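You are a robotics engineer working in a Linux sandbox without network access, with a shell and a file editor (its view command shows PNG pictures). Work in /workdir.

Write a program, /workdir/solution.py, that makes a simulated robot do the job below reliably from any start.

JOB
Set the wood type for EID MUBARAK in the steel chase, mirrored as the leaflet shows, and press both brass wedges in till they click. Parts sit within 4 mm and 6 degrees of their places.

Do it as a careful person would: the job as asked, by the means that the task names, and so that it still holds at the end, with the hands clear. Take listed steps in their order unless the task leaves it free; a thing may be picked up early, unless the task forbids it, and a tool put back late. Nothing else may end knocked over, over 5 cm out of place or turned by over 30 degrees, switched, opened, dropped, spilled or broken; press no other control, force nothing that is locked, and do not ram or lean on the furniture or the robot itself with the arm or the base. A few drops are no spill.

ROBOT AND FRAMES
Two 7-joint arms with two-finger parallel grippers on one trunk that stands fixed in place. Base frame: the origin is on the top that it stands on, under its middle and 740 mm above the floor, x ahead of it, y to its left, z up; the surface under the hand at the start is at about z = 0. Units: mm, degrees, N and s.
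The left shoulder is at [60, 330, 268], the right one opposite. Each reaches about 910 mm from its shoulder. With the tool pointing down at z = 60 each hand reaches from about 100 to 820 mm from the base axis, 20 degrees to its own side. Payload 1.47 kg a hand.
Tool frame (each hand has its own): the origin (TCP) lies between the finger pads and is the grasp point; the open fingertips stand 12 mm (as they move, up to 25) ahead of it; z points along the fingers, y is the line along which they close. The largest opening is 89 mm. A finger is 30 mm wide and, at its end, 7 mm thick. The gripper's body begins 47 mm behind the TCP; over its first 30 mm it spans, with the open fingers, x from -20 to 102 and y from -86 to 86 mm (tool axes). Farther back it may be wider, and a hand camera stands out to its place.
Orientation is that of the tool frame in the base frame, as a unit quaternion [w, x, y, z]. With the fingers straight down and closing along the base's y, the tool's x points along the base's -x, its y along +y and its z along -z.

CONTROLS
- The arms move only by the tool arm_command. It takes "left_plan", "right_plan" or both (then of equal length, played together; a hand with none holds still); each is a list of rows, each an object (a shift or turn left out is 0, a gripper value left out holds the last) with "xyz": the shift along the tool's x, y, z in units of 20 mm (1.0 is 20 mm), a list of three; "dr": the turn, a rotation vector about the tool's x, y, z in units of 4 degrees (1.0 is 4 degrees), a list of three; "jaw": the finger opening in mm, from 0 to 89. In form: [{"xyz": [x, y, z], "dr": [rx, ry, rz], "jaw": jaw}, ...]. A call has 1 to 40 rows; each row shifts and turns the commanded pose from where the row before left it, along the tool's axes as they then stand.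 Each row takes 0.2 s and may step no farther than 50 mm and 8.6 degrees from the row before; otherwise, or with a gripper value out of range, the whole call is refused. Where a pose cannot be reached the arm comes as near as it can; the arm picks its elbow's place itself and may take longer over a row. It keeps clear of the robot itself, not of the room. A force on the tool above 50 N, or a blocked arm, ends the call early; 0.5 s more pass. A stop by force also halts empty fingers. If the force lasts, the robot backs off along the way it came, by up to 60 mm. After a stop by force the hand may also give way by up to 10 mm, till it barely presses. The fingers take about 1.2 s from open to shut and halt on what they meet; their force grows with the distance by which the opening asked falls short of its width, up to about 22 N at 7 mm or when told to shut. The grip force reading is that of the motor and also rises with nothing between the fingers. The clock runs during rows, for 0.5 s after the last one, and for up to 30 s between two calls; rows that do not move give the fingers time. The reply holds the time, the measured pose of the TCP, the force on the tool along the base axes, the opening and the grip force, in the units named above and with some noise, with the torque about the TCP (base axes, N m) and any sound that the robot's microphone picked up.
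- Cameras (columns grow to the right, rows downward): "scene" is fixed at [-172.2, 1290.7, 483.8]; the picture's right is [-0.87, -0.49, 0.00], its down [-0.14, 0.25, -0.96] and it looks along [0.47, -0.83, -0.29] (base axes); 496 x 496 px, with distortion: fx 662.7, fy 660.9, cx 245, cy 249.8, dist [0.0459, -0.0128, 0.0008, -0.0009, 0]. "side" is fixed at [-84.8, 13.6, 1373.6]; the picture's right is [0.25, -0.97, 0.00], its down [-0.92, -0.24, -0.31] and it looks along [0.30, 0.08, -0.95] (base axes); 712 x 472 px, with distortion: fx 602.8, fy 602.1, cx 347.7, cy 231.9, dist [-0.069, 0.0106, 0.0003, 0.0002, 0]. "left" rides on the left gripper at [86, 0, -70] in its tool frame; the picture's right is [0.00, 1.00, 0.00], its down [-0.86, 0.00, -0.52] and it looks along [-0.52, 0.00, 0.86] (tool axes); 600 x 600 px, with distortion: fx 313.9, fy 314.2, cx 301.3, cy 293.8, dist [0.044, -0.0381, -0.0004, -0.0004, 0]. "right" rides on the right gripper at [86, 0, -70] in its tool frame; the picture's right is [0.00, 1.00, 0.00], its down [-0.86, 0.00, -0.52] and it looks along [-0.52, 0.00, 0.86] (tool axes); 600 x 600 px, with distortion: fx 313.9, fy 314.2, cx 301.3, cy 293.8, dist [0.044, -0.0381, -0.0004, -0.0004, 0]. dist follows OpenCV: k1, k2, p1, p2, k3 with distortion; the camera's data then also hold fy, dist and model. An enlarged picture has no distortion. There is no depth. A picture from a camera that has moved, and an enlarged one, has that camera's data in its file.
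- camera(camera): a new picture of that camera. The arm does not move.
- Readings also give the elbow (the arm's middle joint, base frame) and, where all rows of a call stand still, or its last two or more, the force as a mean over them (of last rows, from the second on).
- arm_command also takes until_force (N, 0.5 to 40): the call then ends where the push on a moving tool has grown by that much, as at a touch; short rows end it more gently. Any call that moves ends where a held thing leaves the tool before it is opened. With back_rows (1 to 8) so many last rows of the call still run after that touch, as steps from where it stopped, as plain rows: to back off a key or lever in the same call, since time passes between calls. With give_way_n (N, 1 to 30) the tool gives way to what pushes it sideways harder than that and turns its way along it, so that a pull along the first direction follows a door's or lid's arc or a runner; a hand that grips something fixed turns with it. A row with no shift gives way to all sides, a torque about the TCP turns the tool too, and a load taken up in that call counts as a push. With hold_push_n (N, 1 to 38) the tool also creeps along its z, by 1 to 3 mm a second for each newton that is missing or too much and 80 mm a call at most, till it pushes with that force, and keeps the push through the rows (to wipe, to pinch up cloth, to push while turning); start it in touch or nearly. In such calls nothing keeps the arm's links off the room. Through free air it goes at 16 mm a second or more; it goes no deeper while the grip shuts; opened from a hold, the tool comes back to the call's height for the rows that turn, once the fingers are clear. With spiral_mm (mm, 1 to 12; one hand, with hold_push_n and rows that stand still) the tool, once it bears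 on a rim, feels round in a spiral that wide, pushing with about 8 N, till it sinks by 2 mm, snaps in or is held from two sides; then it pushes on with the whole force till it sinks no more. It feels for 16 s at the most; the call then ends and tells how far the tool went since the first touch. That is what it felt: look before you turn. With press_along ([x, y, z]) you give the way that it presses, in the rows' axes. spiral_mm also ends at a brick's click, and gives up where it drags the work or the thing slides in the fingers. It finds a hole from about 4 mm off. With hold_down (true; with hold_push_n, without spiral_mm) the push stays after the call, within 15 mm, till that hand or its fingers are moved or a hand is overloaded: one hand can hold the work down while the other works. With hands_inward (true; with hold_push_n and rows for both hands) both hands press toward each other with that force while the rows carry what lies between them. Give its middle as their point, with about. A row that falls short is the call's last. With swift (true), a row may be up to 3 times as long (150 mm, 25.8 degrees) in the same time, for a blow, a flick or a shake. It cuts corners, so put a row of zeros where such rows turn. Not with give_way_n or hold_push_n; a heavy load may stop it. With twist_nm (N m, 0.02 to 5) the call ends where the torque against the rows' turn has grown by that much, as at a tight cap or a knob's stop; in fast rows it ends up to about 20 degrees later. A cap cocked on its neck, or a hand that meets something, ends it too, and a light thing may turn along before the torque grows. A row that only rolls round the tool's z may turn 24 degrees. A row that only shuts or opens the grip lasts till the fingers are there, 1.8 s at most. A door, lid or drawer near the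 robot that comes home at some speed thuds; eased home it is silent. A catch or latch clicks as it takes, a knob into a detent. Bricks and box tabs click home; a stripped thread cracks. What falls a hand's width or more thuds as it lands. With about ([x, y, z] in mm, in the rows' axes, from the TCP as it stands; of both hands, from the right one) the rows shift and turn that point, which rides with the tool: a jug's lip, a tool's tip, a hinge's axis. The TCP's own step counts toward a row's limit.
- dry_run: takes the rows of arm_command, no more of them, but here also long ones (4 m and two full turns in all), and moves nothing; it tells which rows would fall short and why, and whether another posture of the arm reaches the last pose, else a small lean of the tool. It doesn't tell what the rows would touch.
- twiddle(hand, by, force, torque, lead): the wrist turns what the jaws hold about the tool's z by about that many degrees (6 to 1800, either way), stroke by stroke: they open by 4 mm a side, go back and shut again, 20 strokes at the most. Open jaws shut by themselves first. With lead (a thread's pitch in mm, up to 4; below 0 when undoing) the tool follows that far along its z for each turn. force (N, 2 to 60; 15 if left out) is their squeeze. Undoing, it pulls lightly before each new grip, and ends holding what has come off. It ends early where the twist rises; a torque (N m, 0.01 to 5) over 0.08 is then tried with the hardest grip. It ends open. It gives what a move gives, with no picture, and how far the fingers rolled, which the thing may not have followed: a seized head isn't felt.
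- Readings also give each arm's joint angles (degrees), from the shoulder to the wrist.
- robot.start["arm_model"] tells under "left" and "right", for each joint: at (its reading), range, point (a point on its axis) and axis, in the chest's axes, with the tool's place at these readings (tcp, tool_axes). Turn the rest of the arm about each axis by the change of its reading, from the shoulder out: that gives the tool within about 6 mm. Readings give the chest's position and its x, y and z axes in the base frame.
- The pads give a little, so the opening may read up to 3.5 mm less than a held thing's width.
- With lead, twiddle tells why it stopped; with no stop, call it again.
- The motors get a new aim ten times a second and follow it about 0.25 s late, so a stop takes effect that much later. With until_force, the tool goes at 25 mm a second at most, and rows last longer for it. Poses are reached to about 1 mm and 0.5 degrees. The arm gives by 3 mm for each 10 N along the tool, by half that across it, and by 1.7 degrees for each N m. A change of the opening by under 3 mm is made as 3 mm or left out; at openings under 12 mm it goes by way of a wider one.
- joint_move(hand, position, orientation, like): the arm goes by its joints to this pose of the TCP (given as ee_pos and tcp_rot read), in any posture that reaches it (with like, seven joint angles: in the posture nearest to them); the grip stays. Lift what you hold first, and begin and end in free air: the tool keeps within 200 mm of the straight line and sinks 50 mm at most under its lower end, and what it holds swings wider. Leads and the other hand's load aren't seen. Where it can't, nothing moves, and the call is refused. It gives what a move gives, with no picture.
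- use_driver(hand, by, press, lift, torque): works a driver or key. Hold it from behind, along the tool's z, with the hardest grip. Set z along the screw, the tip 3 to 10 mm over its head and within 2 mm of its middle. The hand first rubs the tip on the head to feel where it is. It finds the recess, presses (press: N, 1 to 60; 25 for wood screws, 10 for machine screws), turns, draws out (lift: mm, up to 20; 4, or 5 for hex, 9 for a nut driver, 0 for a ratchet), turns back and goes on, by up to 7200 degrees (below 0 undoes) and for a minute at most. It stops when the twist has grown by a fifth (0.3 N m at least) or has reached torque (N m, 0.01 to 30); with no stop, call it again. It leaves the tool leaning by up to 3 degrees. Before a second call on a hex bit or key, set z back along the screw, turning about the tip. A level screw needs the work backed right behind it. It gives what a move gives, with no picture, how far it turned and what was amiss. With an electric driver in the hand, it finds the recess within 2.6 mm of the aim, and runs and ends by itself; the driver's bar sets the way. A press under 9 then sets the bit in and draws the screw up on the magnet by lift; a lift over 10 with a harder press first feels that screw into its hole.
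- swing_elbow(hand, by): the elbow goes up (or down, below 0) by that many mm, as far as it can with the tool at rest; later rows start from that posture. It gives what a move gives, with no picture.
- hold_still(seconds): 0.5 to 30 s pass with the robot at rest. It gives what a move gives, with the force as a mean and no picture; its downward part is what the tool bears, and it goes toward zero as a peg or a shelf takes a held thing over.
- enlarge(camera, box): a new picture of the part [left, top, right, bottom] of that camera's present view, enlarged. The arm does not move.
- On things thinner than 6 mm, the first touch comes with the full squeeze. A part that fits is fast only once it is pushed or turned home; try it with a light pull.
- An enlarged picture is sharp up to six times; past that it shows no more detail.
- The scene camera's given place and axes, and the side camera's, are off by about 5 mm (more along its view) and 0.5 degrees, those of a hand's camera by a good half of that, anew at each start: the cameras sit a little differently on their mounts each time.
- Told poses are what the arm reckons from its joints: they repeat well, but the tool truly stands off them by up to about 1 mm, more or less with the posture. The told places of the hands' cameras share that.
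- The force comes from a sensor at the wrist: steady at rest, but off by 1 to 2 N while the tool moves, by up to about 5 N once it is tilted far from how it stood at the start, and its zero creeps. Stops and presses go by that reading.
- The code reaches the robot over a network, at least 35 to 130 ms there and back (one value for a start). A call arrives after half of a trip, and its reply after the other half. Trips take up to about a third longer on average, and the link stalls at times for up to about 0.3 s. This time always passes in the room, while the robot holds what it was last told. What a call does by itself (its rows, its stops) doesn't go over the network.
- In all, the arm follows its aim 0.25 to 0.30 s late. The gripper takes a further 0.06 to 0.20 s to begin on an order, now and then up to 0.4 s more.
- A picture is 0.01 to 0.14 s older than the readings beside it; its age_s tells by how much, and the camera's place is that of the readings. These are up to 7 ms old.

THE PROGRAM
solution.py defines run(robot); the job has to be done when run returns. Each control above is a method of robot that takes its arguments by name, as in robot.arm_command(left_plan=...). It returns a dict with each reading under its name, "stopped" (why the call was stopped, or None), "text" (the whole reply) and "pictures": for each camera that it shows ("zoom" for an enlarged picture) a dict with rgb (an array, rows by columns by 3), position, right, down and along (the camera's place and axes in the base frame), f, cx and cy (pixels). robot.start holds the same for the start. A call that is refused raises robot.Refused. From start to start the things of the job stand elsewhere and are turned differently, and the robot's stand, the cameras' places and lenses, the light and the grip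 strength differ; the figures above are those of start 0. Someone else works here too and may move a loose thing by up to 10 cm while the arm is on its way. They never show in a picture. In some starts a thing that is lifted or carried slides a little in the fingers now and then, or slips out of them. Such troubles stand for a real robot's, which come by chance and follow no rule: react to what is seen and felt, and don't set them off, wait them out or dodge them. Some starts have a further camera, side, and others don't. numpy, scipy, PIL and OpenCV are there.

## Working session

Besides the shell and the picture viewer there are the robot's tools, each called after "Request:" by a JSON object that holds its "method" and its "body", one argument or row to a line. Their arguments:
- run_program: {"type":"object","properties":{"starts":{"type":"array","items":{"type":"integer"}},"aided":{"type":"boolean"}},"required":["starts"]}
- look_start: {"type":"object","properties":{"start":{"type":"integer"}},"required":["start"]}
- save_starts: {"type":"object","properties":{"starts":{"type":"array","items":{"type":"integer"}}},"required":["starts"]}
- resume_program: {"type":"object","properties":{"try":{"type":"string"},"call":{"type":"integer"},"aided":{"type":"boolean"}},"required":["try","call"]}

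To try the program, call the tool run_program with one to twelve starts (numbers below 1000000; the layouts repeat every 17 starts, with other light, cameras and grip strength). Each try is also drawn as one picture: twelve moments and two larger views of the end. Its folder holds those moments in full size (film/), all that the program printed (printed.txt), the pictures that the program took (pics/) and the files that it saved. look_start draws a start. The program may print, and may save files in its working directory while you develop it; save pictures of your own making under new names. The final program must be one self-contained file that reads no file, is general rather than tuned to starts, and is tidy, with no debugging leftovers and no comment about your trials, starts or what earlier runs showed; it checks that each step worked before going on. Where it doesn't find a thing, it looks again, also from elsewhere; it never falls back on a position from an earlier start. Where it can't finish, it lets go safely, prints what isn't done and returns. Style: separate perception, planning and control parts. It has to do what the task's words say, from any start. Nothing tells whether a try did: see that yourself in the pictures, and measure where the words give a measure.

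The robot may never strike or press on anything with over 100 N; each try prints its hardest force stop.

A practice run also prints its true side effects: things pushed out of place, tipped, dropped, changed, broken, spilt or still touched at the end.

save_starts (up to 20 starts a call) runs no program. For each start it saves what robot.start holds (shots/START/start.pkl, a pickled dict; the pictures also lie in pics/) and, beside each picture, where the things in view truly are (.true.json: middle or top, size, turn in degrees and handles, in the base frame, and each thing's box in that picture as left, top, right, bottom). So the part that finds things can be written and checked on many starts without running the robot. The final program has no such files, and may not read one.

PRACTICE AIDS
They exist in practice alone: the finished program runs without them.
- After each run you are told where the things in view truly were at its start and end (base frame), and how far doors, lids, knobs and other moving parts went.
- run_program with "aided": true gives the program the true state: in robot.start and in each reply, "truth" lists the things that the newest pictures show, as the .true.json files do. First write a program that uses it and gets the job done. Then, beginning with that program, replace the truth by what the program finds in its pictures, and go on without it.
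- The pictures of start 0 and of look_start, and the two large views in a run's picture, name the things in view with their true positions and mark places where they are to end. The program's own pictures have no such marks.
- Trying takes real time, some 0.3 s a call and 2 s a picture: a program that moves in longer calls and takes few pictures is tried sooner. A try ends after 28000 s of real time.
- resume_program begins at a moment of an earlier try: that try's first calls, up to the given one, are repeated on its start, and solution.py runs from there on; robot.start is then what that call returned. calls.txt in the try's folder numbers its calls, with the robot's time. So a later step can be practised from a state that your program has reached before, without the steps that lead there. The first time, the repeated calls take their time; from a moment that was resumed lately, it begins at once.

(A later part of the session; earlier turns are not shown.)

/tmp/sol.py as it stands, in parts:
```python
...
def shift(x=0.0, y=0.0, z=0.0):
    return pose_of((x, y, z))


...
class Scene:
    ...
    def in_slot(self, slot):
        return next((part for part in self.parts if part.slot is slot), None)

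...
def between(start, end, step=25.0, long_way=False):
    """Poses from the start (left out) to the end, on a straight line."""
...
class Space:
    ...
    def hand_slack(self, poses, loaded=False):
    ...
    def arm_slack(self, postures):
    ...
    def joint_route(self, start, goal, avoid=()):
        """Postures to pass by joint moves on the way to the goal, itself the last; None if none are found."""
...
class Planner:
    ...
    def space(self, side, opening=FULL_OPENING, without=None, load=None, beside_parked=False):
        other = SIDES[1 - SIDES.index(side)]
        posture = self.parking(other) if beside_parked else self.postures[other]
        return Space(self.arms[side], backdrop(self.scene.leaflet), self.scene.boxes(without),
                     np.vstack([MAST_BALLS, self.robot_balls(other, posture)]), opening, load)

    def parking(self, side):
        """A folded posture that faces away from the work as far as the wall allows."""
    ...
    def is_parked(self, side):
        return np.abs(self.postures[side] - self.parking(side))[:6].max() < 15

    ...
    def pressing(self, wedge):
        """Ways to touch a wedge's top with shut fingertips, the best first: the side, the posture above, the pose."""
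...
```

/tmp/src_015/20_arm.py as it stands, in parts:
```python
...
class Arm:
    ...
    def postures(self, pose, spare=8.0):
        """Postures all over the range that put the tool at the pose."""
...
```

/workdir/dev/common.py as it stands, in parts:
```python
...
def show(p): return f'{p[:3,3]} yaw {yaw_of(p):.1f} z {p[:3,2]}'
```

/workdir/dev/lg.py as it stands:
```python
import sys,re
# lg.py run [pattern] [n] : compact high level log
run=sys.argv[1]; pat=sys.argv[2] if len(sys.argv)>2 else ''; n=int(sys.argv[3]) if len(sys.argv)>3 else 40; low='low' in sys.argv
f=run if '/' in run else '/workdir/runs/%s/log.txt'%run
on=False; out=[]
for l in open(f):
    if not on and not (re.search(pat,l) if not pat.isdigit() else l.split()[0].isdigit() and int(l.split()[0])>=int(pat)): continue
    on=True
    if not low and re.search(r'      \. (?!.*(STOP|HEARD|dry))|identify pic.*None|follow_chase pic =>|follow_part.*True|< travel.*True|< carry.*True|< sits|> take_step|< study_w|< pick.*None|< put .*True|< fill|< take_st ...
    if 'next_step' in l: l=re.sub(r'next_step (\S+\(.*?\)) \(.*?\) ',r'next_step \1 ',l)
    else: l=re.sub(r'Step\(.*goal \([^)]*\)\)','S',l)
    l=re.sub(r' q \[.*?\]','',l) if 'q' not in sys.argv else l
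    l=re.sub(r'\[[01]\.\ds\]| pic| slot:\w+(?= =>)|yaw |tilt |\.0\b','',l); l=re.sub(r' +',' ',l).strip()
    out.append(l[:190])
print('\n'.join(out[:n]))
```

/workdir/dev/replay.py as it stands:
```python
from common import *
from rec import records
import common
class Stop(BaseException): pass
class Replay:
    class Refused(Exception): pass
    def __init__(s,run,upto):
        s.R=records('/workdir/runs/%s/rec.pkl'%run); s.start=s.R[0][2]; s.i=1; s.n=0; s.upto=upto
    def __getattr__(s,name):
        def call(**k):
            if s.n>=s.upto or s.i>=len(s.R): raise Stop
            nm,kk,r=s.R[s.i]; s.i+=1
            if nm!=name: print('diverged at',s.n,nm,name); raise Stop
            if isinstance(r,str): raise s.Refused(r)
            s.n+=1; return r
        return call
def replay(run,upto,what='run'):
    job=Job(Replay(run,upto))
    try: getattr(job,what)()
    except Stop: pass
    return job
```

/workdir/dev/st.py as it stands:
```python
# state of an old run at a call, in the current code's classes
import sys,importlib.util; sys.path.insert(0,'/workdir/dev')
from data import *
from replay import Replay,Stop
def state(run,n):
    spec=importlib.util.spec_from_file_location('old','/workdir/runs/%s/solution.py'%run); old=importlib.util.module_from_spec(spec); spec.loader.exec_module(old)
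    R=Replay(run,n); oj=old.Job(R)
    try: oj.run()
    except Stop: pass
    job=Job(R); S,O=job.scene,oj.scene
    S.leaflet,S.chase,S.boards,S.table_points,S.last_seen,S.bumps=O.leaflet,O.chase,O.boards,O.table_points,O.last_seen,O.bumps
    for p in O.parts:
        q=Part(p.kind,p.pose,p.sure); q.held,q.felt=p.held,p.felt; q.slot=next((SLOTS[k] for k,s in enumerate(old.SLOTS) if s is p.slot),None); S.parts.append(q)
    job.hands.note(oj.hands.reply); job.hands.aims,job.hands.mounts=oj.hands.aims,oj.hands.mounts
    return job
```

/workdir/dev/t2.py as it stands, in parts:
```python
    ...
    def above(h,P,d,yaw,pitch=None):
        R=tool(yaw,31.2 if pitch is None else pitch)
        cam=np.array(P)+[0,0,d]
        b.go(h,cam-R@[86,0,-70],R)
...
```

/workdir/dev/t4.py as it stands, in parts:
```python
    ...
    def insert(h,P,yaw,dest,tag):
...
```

```bash
cd /workdir; cat > /tmp/c3.py <<'EOF'
import sys; sys.path.insert(0,'/workdir/dev')
from st import *
job=state('020_start17',215); S=job.scene; w=S.in_slot(SLOTS[5]); H=job.hands
print(H.postures, show(H.aims['right']), job.planner.is_parked('left'), job.planner.parking('left'))
for side,q,touch in job.planner.pressing(w)[:8]:
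    sp=job.planner.space(side,0); above=shift(z=64)@touch
    print(side,q.round(),'goal slack',sp.arm_slack(q).round(1),sp.hand_slack(above[None]).round(1),'start',sp.arm_slack(H.postures[side]).round(1),sp.hand_slack(H.aims[side][None]).round(1),
       'line',sp.hand_slack(between(H.aims[side],above)).min().round(1), 'route',sp.joint_route(H.postures[side],q) is not None)
EOF
OMP_NUM_THREADS=1 python3 /tmp/c3.py 2>&1 | tail -14; python3 dev/lg.py 020_start22 230 12 | cut -c1-200;  sed -n 1,60p src/20_arm.py
```

```text
{'left': array([ -76.6,  -25.1,   -2.8,  125. ,   -1.1,   80.1, -139. ]), 'right': array([58.2, 35.3, 18.4, 89.6,  1.9, 60.9, 68.4])} [194.54 248.16 109.62] yaw 4.4 z [-0.22 -0.01 -0.97] True [ -80.  -25.    0.  125.    0.   80. -139.]
right [72. 32.  2. 91.  9. 61. 65.] goal slack 7.5 [-15.2] start 27.3 [-8.] line -15.2 route False
right [52. 35. 28. 91. -7. 60. 76.] goal slack 7.5 [-15.2] start 27.3 [-8.] line -15.2 route False
right [ 36.  44.  51.  90. -26.  64.  87.] goal slack 7.5 [-15.2] start 27.3 [-8.] line -15.2 route False
right [ 25.  62.  74.  88. -50.  76.  99.] goal slack 7.5 [-15.2] start 27.3 [-8.] line -15.2 route False
right [  52.   35.   28.   91.   -7.   60. -104.] goal slack 7.5 [-9.] start 27.3 [-8.] line -27.2 route False
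right [  72.   32.    2.   91.    9.   61. -115.] goal slack 7.5 [-9.] start 27.3 [-8.] line -27.2 route False
right [ 36.  44.  51.  90. -26.  64. -93.] goal slack 7.5 [-9.] start 27.3 [-8.] line -27.2 route False
right [ 25.  62.  74.  88. -50.  76. -81.] goal slack 7.5 [-9.] start 27.3 [-8.] line -27.2 route False
233 380.9 < lower wedge(320 32 9.5 -87.4 0) S (321.1 8.6 28 92.6 118.4) => True
237 385.1 < misfit D(227 154.3 17 -87.8 0.3) => [[0.2, 0.6, 1] 0.95]
237 385.1 < misfit E(229 116.1 17.2 -87.5 0.1) => [[1, 0.6, 1.1] 0.57]
237 385.1 < misfit crescent(229.8 90 16.5 -88.2 0.2) => [[0.2, 0.1, 0.4] 1.22]
237 385.1 < misfit I(227.8 134.8 16.9 -87.8 0.1) => [[-0, 0.4, 0.8] 0.87]
237 385.1 < misfit wedge(320.2 32.4 10.2 -87.6 0.1) => [[181, 87.2, -5.1] 0.68]
237 385.1 < next_step wedge(320.2 32.4 10.2 -87.6 0.1) [] => Step(5.3 right (1, 0, 1) final=True g=[ 0. 0. 27.4] open 47 goal (223.5 208.6 15 -87 0.1))
237 385.1 < travel right [83.7, 6.2, -29.6, 131.8, 4.5, 42.8, 138.6] (320.1 32.2 109.6 -87.6 179.9) => False
237 385.1 <k wedge(320.2 32.4 10.2 -87.6 0.1) S => unreachable
237 385.1 < take_step wedge(320.2 32.4 10.2 -87.6 0.1) S => unreachable
237 385.1 < misfit wedge(320.2 32.4 10.2 -87.6 0.1) => [[181, 87.2, -5.1] 0.68]
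237 385.1 < next_step wedge(320.2 32.4 10.2 -87.6 0.1) [[right [1 0 1] True] [right [1 0 1] True]] => Step(5.7 right (1, 0, 0) final=True g=[ 0. 0. 27.4] open 47 goal (223.5 208.6 15 -87 0.1


# ======================================================================================
# Planning
# ======================================================================================

# ---- The arms ----

FULL_OPENING = 88.8
FINGER_HALF_WIDTH = 15.0
# Balls (x, y, z, radius) round a gripper's body and camera in its tool frame, and round the mast.
BODY_BALLS = np.array([(0, -32, -66, 24), (0, 0, -66, 24), (0, 32, -66, 24), (0, -22, -100, 34), (0, 22, -100, 34),
                       (0, 0, -140, 44), (0, 0, -190, 44), (88, 0, -74, 20), (56, 0, -100, 14),
                       (-48, 0, -112, 22), (-48, 0, -135, 22)], float)
MAST_BALLS = np.array([(0, 0, 15, 52), (0, 0, 60, 48), (45, 0, 88, 38), (-70, 0, 88, 42)]
                      + [(5 - 0.36 * z, 0, 100 + z, 34) for z in range(0, 600, 40)] + [(-230, 0, 780, 150)], float)


def tip_reach(opening):
    """How far the fingertips stand ahead of the TCP."""
    return np.sqrt(55 ** 2 - ((opening - 18) / 2) ** 2) - 29.5


def finger_balls(opening):
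    """Balls round the two fingers and their links; the tips are drawn by points."""
    face, tip, edge = opening / 2, tip_reach(opening), FINGER_HALF_WIDTH
    one = [(x, face + y, tip, 0) for x in np.linspace(-edge, edge, 9) for y in (0, 7)]
    one += [(x, face + y, tip - z, 0) for x in (-edge, edge) for y in (0, 7) for z in (5, 10, 16, 24)]
    one += [(x, face + 10, tip - z, 4) for x in (-4, 4) for z in (12, 20, 28)]
    one += [(0, face + 10, tip - 42, 15), (0, face + 20, tip - 58, 14), (0, 56 + face / 3, -52, 16)]
    return np.vstack([one, np.array(one) * (1, -1, 1, 1)])


def hand_boxes(tool, opening):
    """Boxes round what of a hand hides things from its camera."""
    face, tip = opening / 2, tip_reach(opening)
    boxes = [Box(shift(0, 0, -100), np.array([23, 58, 54]))]
    for side in (-1, 1):
        boxes += [Box(shift(0, side * (face + 3.6), tip - 22), np.array([16, 4.1, 21])),
                  Box(shift(0, side * (face + 8), tip - 32), np.array([10, 5, 19])),
                  Box(shift(0, side * (face + 7), tip - 44) @ turn(X, side * 25) @ shift(z=-28), np.array([15, 10, 32]))]
    return [Box(tool @ box.pose, box.half) for box in boxes]


def placed_balls(poses, balls):
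    """The balls as they stand at each of the poses."""
    centres = balls[:, :3] @ poses[..., :3, :3].swapaxes(-1, -2) + poses[..., None, :3, 3]
    return np.concatenate([centres, np.broadcast_to(balls[:, 3:], centres.shape[:-1] + (1,))], -1)


def spin(axes, angles):
    return Rotation.from_rotvec(axes * np.asarray(angles)[..., None], degrees=True).as_matrix()


def turned(rotations, vectors):
    return (rotations @ vectors[..., None])[..., 0]


def swings_for(axis, a, b, product):
    """The two angles about an axis that give a this dot product with b; NaN where there are none."""
```

```bash
cd /workdir && wc -l src/*.py && ls dev runs | head -100
```

```text
   174 src/00_head.py
   314 src/10_perception.py
   373 src/11_finding.py
   246 src/12_scene.py
   169 src/20_arm.py
   169 src/21_space.py
   279 src/22_steps.py
   107 src/30_control.py
   486 src/40_job.py
  2317 total
dev:
base.py
bundle.py
common.py
data.py
e1.py
e2.py
e3.py
e4.py
e5.py
e6.py
e7.py
e8.py
ed.py
f1.py
f2.py
f3.py
f4.py
f5.py
f6.py
glyphs.pkl
glyphs.py
h1.py
h2.py
jm.py
k1.py
k2.py
kin.py
leaf.py
leafs.pkl
leaftex.npy
lg.py
lg.sh
look.py
mk.py
mock.py
mont.py
p1.py
p2.py
p3.py
p4.py
p5.py
plan.py
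rec.py
replay.py
resume.py
snap.py
st.py
sum.sh
t1.py
t2.py
t3.py
t4.py
w0.py
w1.py
w2.py
w3.py
w4.py
w5.py
w6.py
wrap.py

runs:
002_start3
003_start3
004_start3
005_start3
006_start3
007_start3
008_start3
009_start0
009_start5
010_start0
010_start5
011_start0
011_start5
012_start0
012_start2
012_start3
012_start5
013_start1
013_start10
013_start12
013_start4
013_start6
013_start7
013_start8
013_start9
014_start1
015_start11
015_start13
015_start14
015_start15
015_start16
015_start4
015_start6
015_start8
016_start14
017_start14
018_start14
```

```bash
cd /workdir && cat src/00_head.py src/10_perception.py
```

```text
"""Sets the mirrored wood type for EID MUBARAK in the chase and locks both lines with the wedges.

The file has five parts: the shapes of the things, perception, planning, control and the job.
Units are mm, degrees, N and s. A pose is a 4 x 4 matrix, in the base frame unless said otherwise.
"""
import copy
import heapq
import itertools
from collections import namedtuple

import cv2
import numpy as np
from scipy.spatial import ConvexHull, Delaunay
from scipy.spatial.transform import Rotation

# ======================================================================================
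# Geometry, and the shapes of the things
# ======================================================================================

X, Y, Z = np.eye(3)
Box = namedtuple("Box", "pose half")


def unit(v):
    return v / np.maximum(np.linalg.norm(v, axis=-1, keepdims=True), 1e-9)


def dot(a, b):
    return np.sum(a * b, -1)


def swing(axis, a, b):
    """The angle about an axis that takes a to b."""
    return np.degrees(np.arctan2(dot(axis, np.cross(a, b)), dot(a, b) - dot(a, axis) * dot(b, axis)))


def pose_of(place=(0, 0, 0), axes=np.eye(3)):
    pose = np.eye(4)
    pose[:3, :3], pose[:3, 3] = axes, place
    return pose


def shift(x=0.0, y=0.0, z=0.0):
    return pose_of((x, y, z))


def turn(axis, angle):
    return pose_of(axes=Rotation.from_rotvec(np.multiply(axis, angle), degrees=True).as_matrix())


def flat(x, y, z, yaw):
    return shift(x, y, z) @ turn(Z, yaw)


def inverse(pose):
    return pose_of(-pose[:3, :3].T @ pose[:3, 3], pose[:3, :3].T)


def apply(pose, points):
    return np.asarray(points) @ pose[:3, :3].T + pose[:3, 3]


def turn_vector(axes):
    return Rotation.from_matrix(axes[..., :3, :3]).as_rotvec(degrees=True)


def distance(a, b):
    return float(np.linalg.norm(a[:3, 3] - b[:3, 3]))


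def angle_between(a, b):
    return float(np.linalg.norm(turn_vector(a[:3, :3].T @ b[:3, :3])))


def yaw_of(pose):
    return float(np.degrees(np.arctan2(pose[1, 0], pose[0, 0])))


def grid(*axes):
    return np.stack(np.meshgrid(*axes, indexing="ij"), -1).astype(float)


def corners(box):
    return apply(box.pose, grid(*[(-1, 1)] * 3).reshape(-1, 3) * box.half)


def box_distance(box, points):
    """Distance of points from a box; below zero inside it."""
    over = np.abs((points - box.pose[:3, 3]) @ box.pose[:3, :3]) - box.half
    return np.linalg.norm(np.maximum(over, 0), axis=-1) + np.minimum(over.max(-1), 0)


def rectangle(half_x, half_y, y=0.0):
    return [(half_x, y - half_y), (half_x, y + half_y), (-half_x, y + half_y), (-half_x, y - half_y)]


def arc(x, radius, start, end):
    return [(x + radius * np.cos(a), radius * np.sin(a)) for a in np.radians(np.linspace(start, end, 21))]


def mirror_x(half):
    return half + [(-x, y) for x, y in half[::-1] if x]


def mirror_y(half):
    return half + [(x, -y) for x, y in half[::-1] if y]


# The raised faces of the type as they are to be seen from above: an outline, then its holes.
GLYPHS = {
    "crescent": [arc(-1.8, 14.6, -129, 129) + arc(-8.1, 11.6, 104, -104)[1:-1]],
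    "star": [mirror_x([(0, 13.9), (4.2, 4.2), (14.7, 3.1), (6.8, -3.8), (9.1, -14.1), (0, -8.7)])],
    "E": [[(-9.5, 15), (9.5, 15), (9.5, -15), (-9.5, -15), (-9.5, -9.8), (4.3, -9.8), (4.3, -2), (-5.3, -2),
           (-5.3, 3.2), (4.3, 3.2), (4.3, 9.8), (-9.5, 9.8)]],
    "I": [rectangle(2.6, 15)],
    "D": [mirror_y([(11.5, 15), (-1.3, 15), (-5.3, 13.8), (-8.8, 10.2), (-10.9, 5.3), (-11.5, 0)]),
          mirror_y([(6.3, 9.8), (-0.3, 9.8), (-2.3, 9.3), (-4.4, 7.2), (-5.7, 4), (-6.3, 0)])],
    "M": [mirror_x([(0, -1.3), (10.9, 15), (16, 15), (16, -15), (10.8, -15), (10.8, 5), (0, -10.9)])],
    "U": [mirror_x([(0, -9.8), (3.2, -9), (5, -7.7), (6.5, -5.7), (7.1, -3.2), (7.1, 15), (12.3, 15),
                    (12.3, -3.9), (11.4, -8.1), (8.5, -12), (4.7, -14.2), (0, -15)])],
    "B": [[(10.7, 15), (1, 15), (-2.6, 14.4), (-5.8, 12.6), (-8.1, 9.8), (-8.8, 6.1), (-8.1, 3.3), (-6.9, 1.5),
           (-8.1, 0.4), (-10.2, -2.8), (-10.7, -6.1), (-10, -9.5), (-7.6, -12.5), (-4.2, -14.4), (0.4, -15),
           (10.7, -15)],
          [(5.5, -1.9), (5.5, -9.8), (-0.4, -9.8), (-2.8, -9.3), (-5.1, -7.2), (-5.4, -5.5), (-4, -3), (-0.8, -1.8)],
          [(5.5, 9.8), (5.5, 3.4), (1.3, 3.3), (-2.3, 4.5), (-3.4, 6.4), (-2.1, 8.8), (1.3, 9.8)]],
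    "A": [mirror_x([(3.1, 15), (13.5, -13), (13.5, -15), (8.7, -15), (6.1, -8.6)]), mirror_x([(0, 8), (4.2, -3.3)])],
    "R": [[(11.3, 15), (-0.1, 15), (-3.5, 14.4), (-6.8, 12.6), (-9.2, 9.7), (-10.2, 5.6), (-9.4, 2.4), (-6.9, -0.9),
           (-3.8, -3.1), (-11.2, -12.6), (-11.2, -15), (-6.3, -15), (2.7, -3.5), (6, -3.5), (6, -15), (11.3, -15)],
          [(6, 9.8), (6, 1.8), (0.2, 1.8), (-2.4, 2.5), (-4.6, 4.7), (-4.8, 6.1), (-3.4, 8.5), (0.2, 9.8)]],
    "K": [[(-11.6, 15), (-12.7, 13.5), (-0.8, 1.9), (-12.7, -12.5), (-12.7, -15), (-7.7, -15), (3.3, -2.1),
           (7.6, -5.9), (7.6, -15), (12.8, -15), (12.8, 15), (7.6, 15), (7.6, 1.8), (-6.7, 15)]],
}
RELIEF = 2.0
WIDTHS = {"crescent": 31.0, "E": 22.0, "I": 13.0, "D": 26.0, "star": 33.0, "M": 34.7, "U": 27.5, "B": 24.5,
          "A": 30.0, "R": 25.0, "K": 28.4, "wedge": 15.0}
HALF = {kind: np.array([width / 2, 17.0, 10.5 if kind == "wedge" else 11.5]) for kind, width in WIDTHS.items()}
WEDGE_CORNERS = np.array([(side * x, y, z) for side in (-1, 1) for y in (-16.65, 16.65)
                          for x, z in ((7.3, 10.15), (7.3, -3.4), (4.85, -10.15))])

# The chase's frame lies on the table under its middle; x runs along the lines, toward their beginning.
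CHASE_HALF = np.array([130.0, 68.0, 7.5])
CHASE_BED = (118.6, 56.3)
CHASE_FLOOR, CHASE_TOP = 5.0, 15.0
SLOT_HALF_WIDTH, CHAMFER = 17.6, 1.0
Line = namedtuple("Line", "y half_length kinds")
LINES = (Line(28.0, 71.1, ("crescent", "E", "I", "D", "star", "wedge")),
         Line(-28.0, 109.2, ("M", "U", "B", "A", "R", "A", "K", "wedge")))

Slot = namedtuple("Slot", "kind line pose")


def slots_of(line):
    """The places of a line's parts in the chase's frame, from its beginning on."""
    widths = np.array([WIDTHS[kind] for kind in line.kinds])
    gap = (2 * line.half_length - widths.sum()) / (len(widths) + 1)
    middles = line.half_length - np.cumsum(widths + gap) + widths / 2
    return [Slot(kind, line, shift(x, line.y, CHASE_FLOOR + HALF[kind][2])) for kind, x in zip(line.kinds, middles)]


SLOTS = [slot for line in LINES for slot in slots_of(line)]
CHASE_WALLS = [Box(shift(x, y, CHASE_TOP / 2), np.array([half_x, half_y, CHASE_TOP / 2]) - CHAMFER / 2)
               for line in LINES for side in (-1, 1)
               for x, y, half_x, half_y in ((0, line.y + side * (SLOT_HALF_WIDTH + 10), CHASE_HALF[0], 10),
                                            (side * (line.half_length + 10), line.y, 10, 20))]

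BOARD_HALF = np.array([130.0, 67.5, 4.0])

# The leaflet's frame lies at the middle of its foot; the sheet leans back toward y.
LEAFLET_SIZE, LEAFLET_LEAN = (420.0, 310.0), 30.0
# Its print: left, right, bottom, top, and the brightness against the paper's.
LEAFLET_PRINT = ((-185, 185, 282, 300, 0.65), (-188, -82, 196, 245, 0.3), (-58, 62, 22, 88, 0.3),
                 (75, 195, 19, 83, 0.3), (-66, 50, 192, 238, 0.55), (78, 200, 190, 238, 0.55),
                 (-172, -67, 98, 146, 0.55), (-66, 32, 110, 163, 0.55), (82, 188, 107, 162, 0.55),
                 (-150, -67, 15, 82, 0.55))


# ======================================================================================
# Perception
# ======================================================================================

def brightness(rgb):
    return np.log(rgb.sum(-1) + 30)


def yellowness(rgb):
    return (rgb[..., 1] - rgb[..., 2]) / (rgb[..., 1] + rgb[..., 2] + 12)


def brassiness(rgb):
    """High on brass, also where it shines white."""
    return yellowness(rgb) + 0.006 * np.maximum(rgb[..., :2].min(-1) - 215, 0)


def warmth(rgb):
    """High on wood, nil on steel and felt."""
    return (rgb[..., 0] - rgb[..., 2]) / (rgb[..., 0] + rgb[..., 2] + 12)


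def redness(rgb):
    return (rgb[..., 0] - rgb[..., 1]) / (rgb[..., 0] + rgb[..., 1] + 12)


def woodiness(rgb):
    return np.log(np.maximum(rgb[..., 0] + rgb[..., 1] - 1.3 * rgb[..., 2], 0) + 25)


class Picture:
    """A picture with its camera. The blockers are boxes that hide what lies behind them."""

    def __init__(self, data, pose=None, blockers=()):
        self.rgb = data["rgb"].astype(np.float32)
        self.pose = self.told_pose(data) if pose is None else pose
        self.focal = np.array([data["f"], data.get("fy", data["f"])])
        self.centre = np.array([data["cx"], data["cy"]])
        self.dist = data.get("dist", np.zeros(5))
        self.size = np.array(self.rgb.shape[1::-1])
        self.blockers = list(blockers)

    @staticmethod
    def told_pose(data):
        axes = np.column_stack([data["right"], data["down"], data["along"]])
        return pose_of(data["position"], Rotation.from_matrix(axes).as_matrix())

    @property
    def eye(self):
        return self.pose[:3, 3]

    def project(self, points):
        local = (points - self.eye) @ self.pose[:3, :3]
        depth = np.maximum(local[..., 2], 1e-3)
        x, y = local[..., 0] / depth, local[..., 1] / depth
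        k1, k2, p1, p2, _ = self.dist
        r2 = np.minimum(x * x + y * y, 2.0)
        k = 1 + r2 * (k1 + k2 * r2)
        bent = np.stack([x * k + 2 * p1 * x * y + p2 * r2, y * k + 2 * p2 * x * y + p1 * r2], -1)
        return np.clip(bent * self.focal + self.centre, -1e4, 1e4)

    def sees(self, points, blockers=()):
        pixels = self.project(points)
        seen = ((pixels > 1) & (pixels < self.size - 2)).all(-1)
        for box in self.blockers + list(blockers):
            seen[seen] = ~hides(box, self.eye, points[seen])
        return seen

    def colours(self, points, blur=0.0):
        """The colours seen at a two-dimensional array of points."""
        pixels = self.project(points).astype(np.float32)
        rgb = cv2.GaussianBlur(self.rgb, (0, 0), blur) if blur > 0.4 else self.rgb
        return cv2.remap(rgb, pixels, None, cv2.INTER_LINEAR, borderMode=cv2.BORDER_REPLICATE)

    def pixel_size(self, point):
        return max(abs((point - self.eye) @ self.pose[:3, 2]), 30) / self.focal[0]


def hides(box, eye, points):
    """Whether the box lies between the eye and each of the points."""
    start = (eye - box.pose[:3, 3]) @ box.pose[:3, :3]
    way = (points - eye) @ box.pose[:3, :3] + 1e-9
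    a, b = (-box.half - start) / way, (box.half - start) / way
    return np.maximum(np.minimum(a, b).max(-1), 0) < np.minimum(np.maximum(a, b).min(-1), 1)


# ---- Fitting the edges of a shape to pictures ----

def along_outline(outline, spacing, solid_inside=True):
    """Points and tangents round a polygon, running so that the solid is on their left."""
    a = np.array(outline, float)
    b = np.roll(a, -1, 0)
    if ((a[:, 0] * b[:, 1] - a[:, 1] * b[:, 0]).sum() > 0) != solid_inside:
        a, b = b, a
    return along_edges(np.pad(a, ((0, 0), (0, 1))), np.pad(b, ((0, 0), (0, 1))), spacing)


def along_edges(starts, ends, spacing):
    counts = np.maximum(np.round(np.linalg.norm(ends - starts, axis=1) / spacing), 1).astype(int)
    points = [a + np.outer((np.arange(n) + 0.75) / (n + 0.5), b - a) for a, b, n in zip(starts, ends, counts)]
    return np.vstack(points), np.repeat(unit(ends - starts), counts, 0)


class Walls:
    """Upright walls between two colours. Each has an outline, whether the solid lies inside that, the
    profile (outward, z) of its side, and 1 if the colour's measure rises away from the solid, else -1."""

    def __init__(self, measure, step, spacing, walls):
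        self.measure, self.step = measure, step
        rims, tangents, signs = [], [], []
        for outline, solid_inside, profile, sign in walls:
            points, tangent = along_outline(outline, spacing, solid_inside)
            profile = list(profile) + [profile[0]] * (3 - len(profile))
            rims.append(np.stack([points + out * np.cross(tangent, Z) + z * Z for out, z in profile], 1))
            tangents.append(tangent)
            signs.append(np.full(len(points), sign))
        self.rims, self.tangents, self.signs = map(np.concatenate, (rims, tangents, signs))

    def edges(self, eye):
        """Of each wall, the rim that bounds the solid as seen from the eye."""
        rays = unit(self.rims - eye)
        outward = np.cross(rays[:, 0], self.tangents)
        outermost = np.einsum("nki,ni->nk", rays, outward).argmax(1)
        return self.rims[np.arange(len(rays)), outermost], self.tangents, self.signs


def wood_of(kind):
    return Box(shift(z=-RELIEF / 2), HALF[kind] - RELIEF / 2 * Z)


class Glyph(Walls):
    """A block's raised glyph, as far as it is seen against the block's own wood."""

    def __init__(self, kind):
        top = HALF[kind][2]
        super().__init__(woodiness, 0.3, 1.5, [(outline, k == 0, [(0, top), (0, top - RELIEF)], 1)
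                                               for k, outline in enumerate(GLYPHS[kind])])
        self.wood = wood_of(kind)

    def edges(self, eye):
        points, tangents, signs = super().edges(eye)
        beside = points + 0.8 * unit(np.cross(points - eye, tangents))
        backed = hides(self.wood, eye, 2 * beside - eye) & (eye[2] > points[:, 2])
        return points[backed], tangents[backed], signs[backed]


class Facets:
    """The outline of a convex body and, without a measure, also the sharp creases between its faces.
    With a measure, that of the body's colour is higher than that of its surroundings."""

    def __init__(self, measure, step, spacing, vertices):
        self.measure, self.step, self.spacing = measure, step, spacing
        self.planes = np.unique(ConvexHull(vertices).equations.round(4), axis=0)
        on = np.abs(vertices @ self.planes[:, :3].T + self.planes[:, 3]) < 0.01
        pairs = [[a, b] for a, b in itertools.combinations(range(len(vertices)), 2) if np.sum(on[a] & on[b]) == 2]
        self.ends = vertices[pairs]
        self.faces = np.array([np.flatnonzero(on[a] & on[b]) for a, b in pairs])
        self.sharp = dot(*np.swapaxes(self.planes[self.faces, :3], 0, 1)) < 0.8

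    def edges(self, eye):
        facing = ((self.planes[:, :3] @ eye + self.planes[:, 3]) / np.linalg.norm(eye))[self.faces]
        creases = (facing > 0.06).all(1) & self.sharp & (self.measure is None)
        starts, ends = np.swapaxes(self.ends[((facing > 0).sum(1) == 1) | creases], 0, 1)
        across = np.cross(unit(starts - eye), unit(ends - starts))
        points, tangents = along_edges(starts, ends, self.spacing / np.linalg.norm(across, axis=1).clip(0.05))
        return points, tangents, -np.sign(dot(np.cross(points - eye, tangents), points))


class Block(Facets):
    """The edges of a block's wood and the rim of its glyph. Any change of colour counts, so it also
    serves where the ink shines."""

    def __init__(self, kind):
        super().__init__(None, 0.06, 1.5, corners(wood_of(kind)))
        rims = [along_outline(outline, 1.5) for outline in GLYPHS[kind]]
        self.rim, self.tangents = map(np.concatenate, zip(*rims))
        self.rim += HALF[kind] * Z

    def edges(self, eye):
        points, tangents, _ = super().edges(eye)
        if unit(eye - self.rim[0])[2] > 0.25:
            points, tangents = np.vstack([points, self.rim]), np.vstack([tangents, self.tangents])
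        return points, tangents, np.ones(len(points))


class Strokes:
    """Straight edges, with the solid on their left. Without a measure, any change of colour counts."""

    def __init__(self, measure, step, spacing, starts, ends):
        self.measure, self.step = measure, step
        self.points, self.tangents = along_edges(np.array(starts, float), np.array(ends, float), spacing)

    def edges(self, eye):
        return self.points, self.tangents, np.ones(len(self.points))


def face_rim(kind):
    """The edges of the wooden face that a block's glyph stands on."""
    rim = np.array([(x, y, HALF[kind][2] - RELIEF) for x, y in rectangle(*HALF[kind][:2])])
    return Strokes(None, 0.05, 1.5, rim, np.roll(rim, -1, 0))


def finger_rims():
    """What a hand's camera sees of the edges of its wide open fingers, in the tool frame."""
    starts = np.array([(-14.3, 44.4, 6.1), (11.7, 44.4, 10.6), (15.2, 50.5, 10.1), (15.7, 51.4, -2.9)])
    ends = np.array([(-14.3, 44.4, -23.9), (-10.3, 44.4, 10.6), (15.2, 47, 10.1), (15.7, 51.4, 7.1)])
    return Strokes(brightness, 0.3, 1.0, np.vstack([starts, ends * (1, -1, 1)]), np.vstack([ends, starts * (1, -1, 1)]))


SHAPES = {kind: Glyph(kind) for kind in GLYPHS}
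SHAPES["wedge"] = Facets(None, 0.05, 1.0, WEDGE_CORNERS)
SECOND_SHAPES = {kind: Block(kind) for kind in GLYPHS}
SECOND_SHAPES["wedge"] = Facets(brassiness, 0.2, 1.0, WEDGE_CORNERS)
SHAPES["board"] = Walls(warmth, 0.1, 8, [(rectangle(*BOARD_HALF[:2]), True, [(0, 8)], 1)])
SHAPES["chase"] = Walls(warmth, 0.1, 3.5, [
    (rectangle(*CHASE_HALF[:2]), True, [(0, CHASE_TOP), (0, 0)], 1),
    (rectangle(*CHASE_BED), True, [(0, CHASE_TOP)], -1),
    *[(rectangle(line.half_length, SLOT_HALF_WIDTH, line.y), False,
       [(-CHAMFER, CHASE_TOP), (0, CHASE_TOP - CHAMFER), (0, CHASE_FLOOR)], -1) for line in LINES]])

Fit = namedtuple("Fit", "pose hits seen error weakest firmness")
Edges = namedtuple("Edges", "points normals offsets weights glare")
# How far a guess may be off along and about x, y and z.
LEVEL = (30, 30, 0.4, 0.1, 0.1, 30)
NEAR_LEVEL = (30, 30, 1.0, 0.3, 0.3, 30)
LEANING = (30, 30, 1.0, 15, 15, 30)
FREE = (30, 30, 8, 15, 15, 30)
GLARE_SPREAD = 0.3


def edges_in_view(picture, shape, pose, blockers):
    points, tangents, signs = shape.edges(apply(inverse(pose), picture.eye))
    points, tangents = apply(pose, points), tangents @ pose[:3, :3].T
    seen = picture.sees(points, blockers)
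    return points[seen], tangents[seen], unit(np.cross(points - picture.eye, tangents))[seen], signs[seen]


def contrast_of(shape, signs, before, after):
    """How well colours on the two sides of edge points suit the shape; 1 or more is well."""
    if shape.measure:
        return signs[:, None] * (shape.measure(after) - shape.measure(before)) / shape.step
    return np.linalg.norm(np.log((after + 10) / (before + 10)), axis=-1) / 2 / shape.step


def slide(picture, shape, pose, reach, blockers):
    """The pose, shifted level to where the picture shows most of the shape's edges."""
    points, _, normals, signs = edges_in_view(picture, shape, pose, blockers)
    if not len(points):
        return pose
    offsets = grid(*[np.linspace(-reach, reach, 21)] * 2, [0]).reshape(-1, 3)
    before, after = (picture.colours((points + side * normals)[:, None] + offsets) for side in (-0.7, 0.7))
    scores = np.tanh(contrast_of(shape, signs, before, after).clip(0) / 2).mean(0)
    return shift(*offsets[np.argmax(scores - 0.004 * np.linalg.norm(offsets, axis=1))]) @ pose


def find_edges(picture, shape, pose, reach, blockers):
    """For the shape's edge points in view: how far across them the picture shows such an edge, how
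    clearly, and how far a pixel's glare from its brighter side would shift it."""
    points, tangents, normals, signs = edges_in_view(picture, shape, pose, blockers)
    if not len(points):
        return Edges(points, normals, *np.zeros((3, 0)))
    pixel = picture.pixel_size(pose[:3, 3])
    step = max(reach / 8, 0.55 * pixel)
    count = int(np.ceil(reach / step)) + 4
    across = points[:, None] + normals[:, None] * (np.arange(-count, count + 1) * step)[:, None]
    rgb = sum(picture.colours(across + tangents[:, None] * side) for side in (-0.4, 0, 0.4)) / 3
    before, after = (rgb[:, :-6] + rgb[:, 1:-5]) / 2, (rgb[:, 5:-1] + rgb[:, 6:]) / 2
    contrast = contrast_of(shape, signs, before, after)
    slope = np.linalg.norm(rgb[:, 4:-2] - rgb[:, 2:-4] + (rgb[:, 5:-1] - rgb[:, 1:-5]) / 2, axis=-1)
    response = slope * np.clip(contrast, 0, 1)
    places = np.arange(3 - count, count - 2) * step
    best = (response * np.exp(-0.5 * (places / max(reach, 2 * step)) ** 2))[:, 1:-1].argmax(1) + 1
    rows = np.arange(len(best))
    a, b, c = (response[rows, best + k] for k in (-1, 0, 1))
    offsets = places[best] + step * np.clip((a - c) / np.minimum(2 * (a - 2 * b + c), -1e-6), -1, 1)
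    glare = pixel * np.tanh(2 * (brightness(before) - brightness(after))[rows, best])
    return Edges(points, normals, offsets, np.clip(2 * contrast[rows, best] - 0.5, 0, 1), glare)


def fit(pictures, shape, guess, spread, reach=3.0, blockers=(), axes=np.eye(3)):
    """Moves the shape from the guess onto its edges in the pictures. The spread tells how far the
    guess may be off along and about the axes."""
    pose, stiffness = guess, np.r_[spread, GLARE_SPREAD] ** -2.0
    finest = max(0.6, 1.5 * min(picture.pixel_size(guess[:3, 3]) for picture in pictures))
    for span in [reach] * 2 + list(np.geomspace(max(reach, finest), finest, 5)[1:]) + [finest]:
        found = [find_edges(picture, shape, pose, span, blockers) for picture in pictures]
        points, normals, offsets, weights, glare = map(np.concatenate, zip(*found))
        if weights.sum() < 8:
            return Fit(guess, 0.0, len(weights), finest, 0.0, 0.0)
        rows = np.column_stack([normals @ axes, np.radians(np.cross(points - pose[:3, 3], normals) @ axes), glare])
        so_far = np.r_[(pose[:3, 3] - guess[:3, 3]) @ axes, turn_vector(pose @ inverse(guess)) @ axes, 0]
        change = np.zeros(7)
        for _ in range(3):
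            trust = weights / (1 + ((offsets - rows @ change) / (0.35 * span)) ** 2) ** 2 / (0.6 * span) ** 2
            change = np.linalg.solve((rows.T * trust) @ rows + np.diag(stiffness),
                                     (rows.T * trust) @ offsets - so_far * stiffness)
        pose = pose_of(pose[:3, 3] + axes @ change[:3], turn(axes @ change[3:6], 1)[:3, :3] @ pose[:3, :3])
    left = np.abs(offsets - rows @ change)
    hits = weights * np.exp(-(left / (0.75 * finest)) ** 4)
    grip = (normals[:, :2].T * hits) @ normals[:, :2]
    borne_out = np.linalg.solve(normals[:, :2].T @ normals[:, :2] + np.eye(2), grip + np.eye(2))
    return Fit(pose, float(hits.sum()), len(hits), float(np.mean(np.minimum(left + finest * (1 - weights), finest))),
               float(np.linalg.eigvals(borne_out).real.min()), float(np.linalg.eigvalsh(grip)[0]))


def share(found):
    """The part of a fitted shape's edges in view that the pictures bear out."""
    return found.hits / max(found.seen, 25)


def merit(found):
    return found.hits - 1.5 * (found.seen - found.hits) - 2 * found.error * found.seen
```

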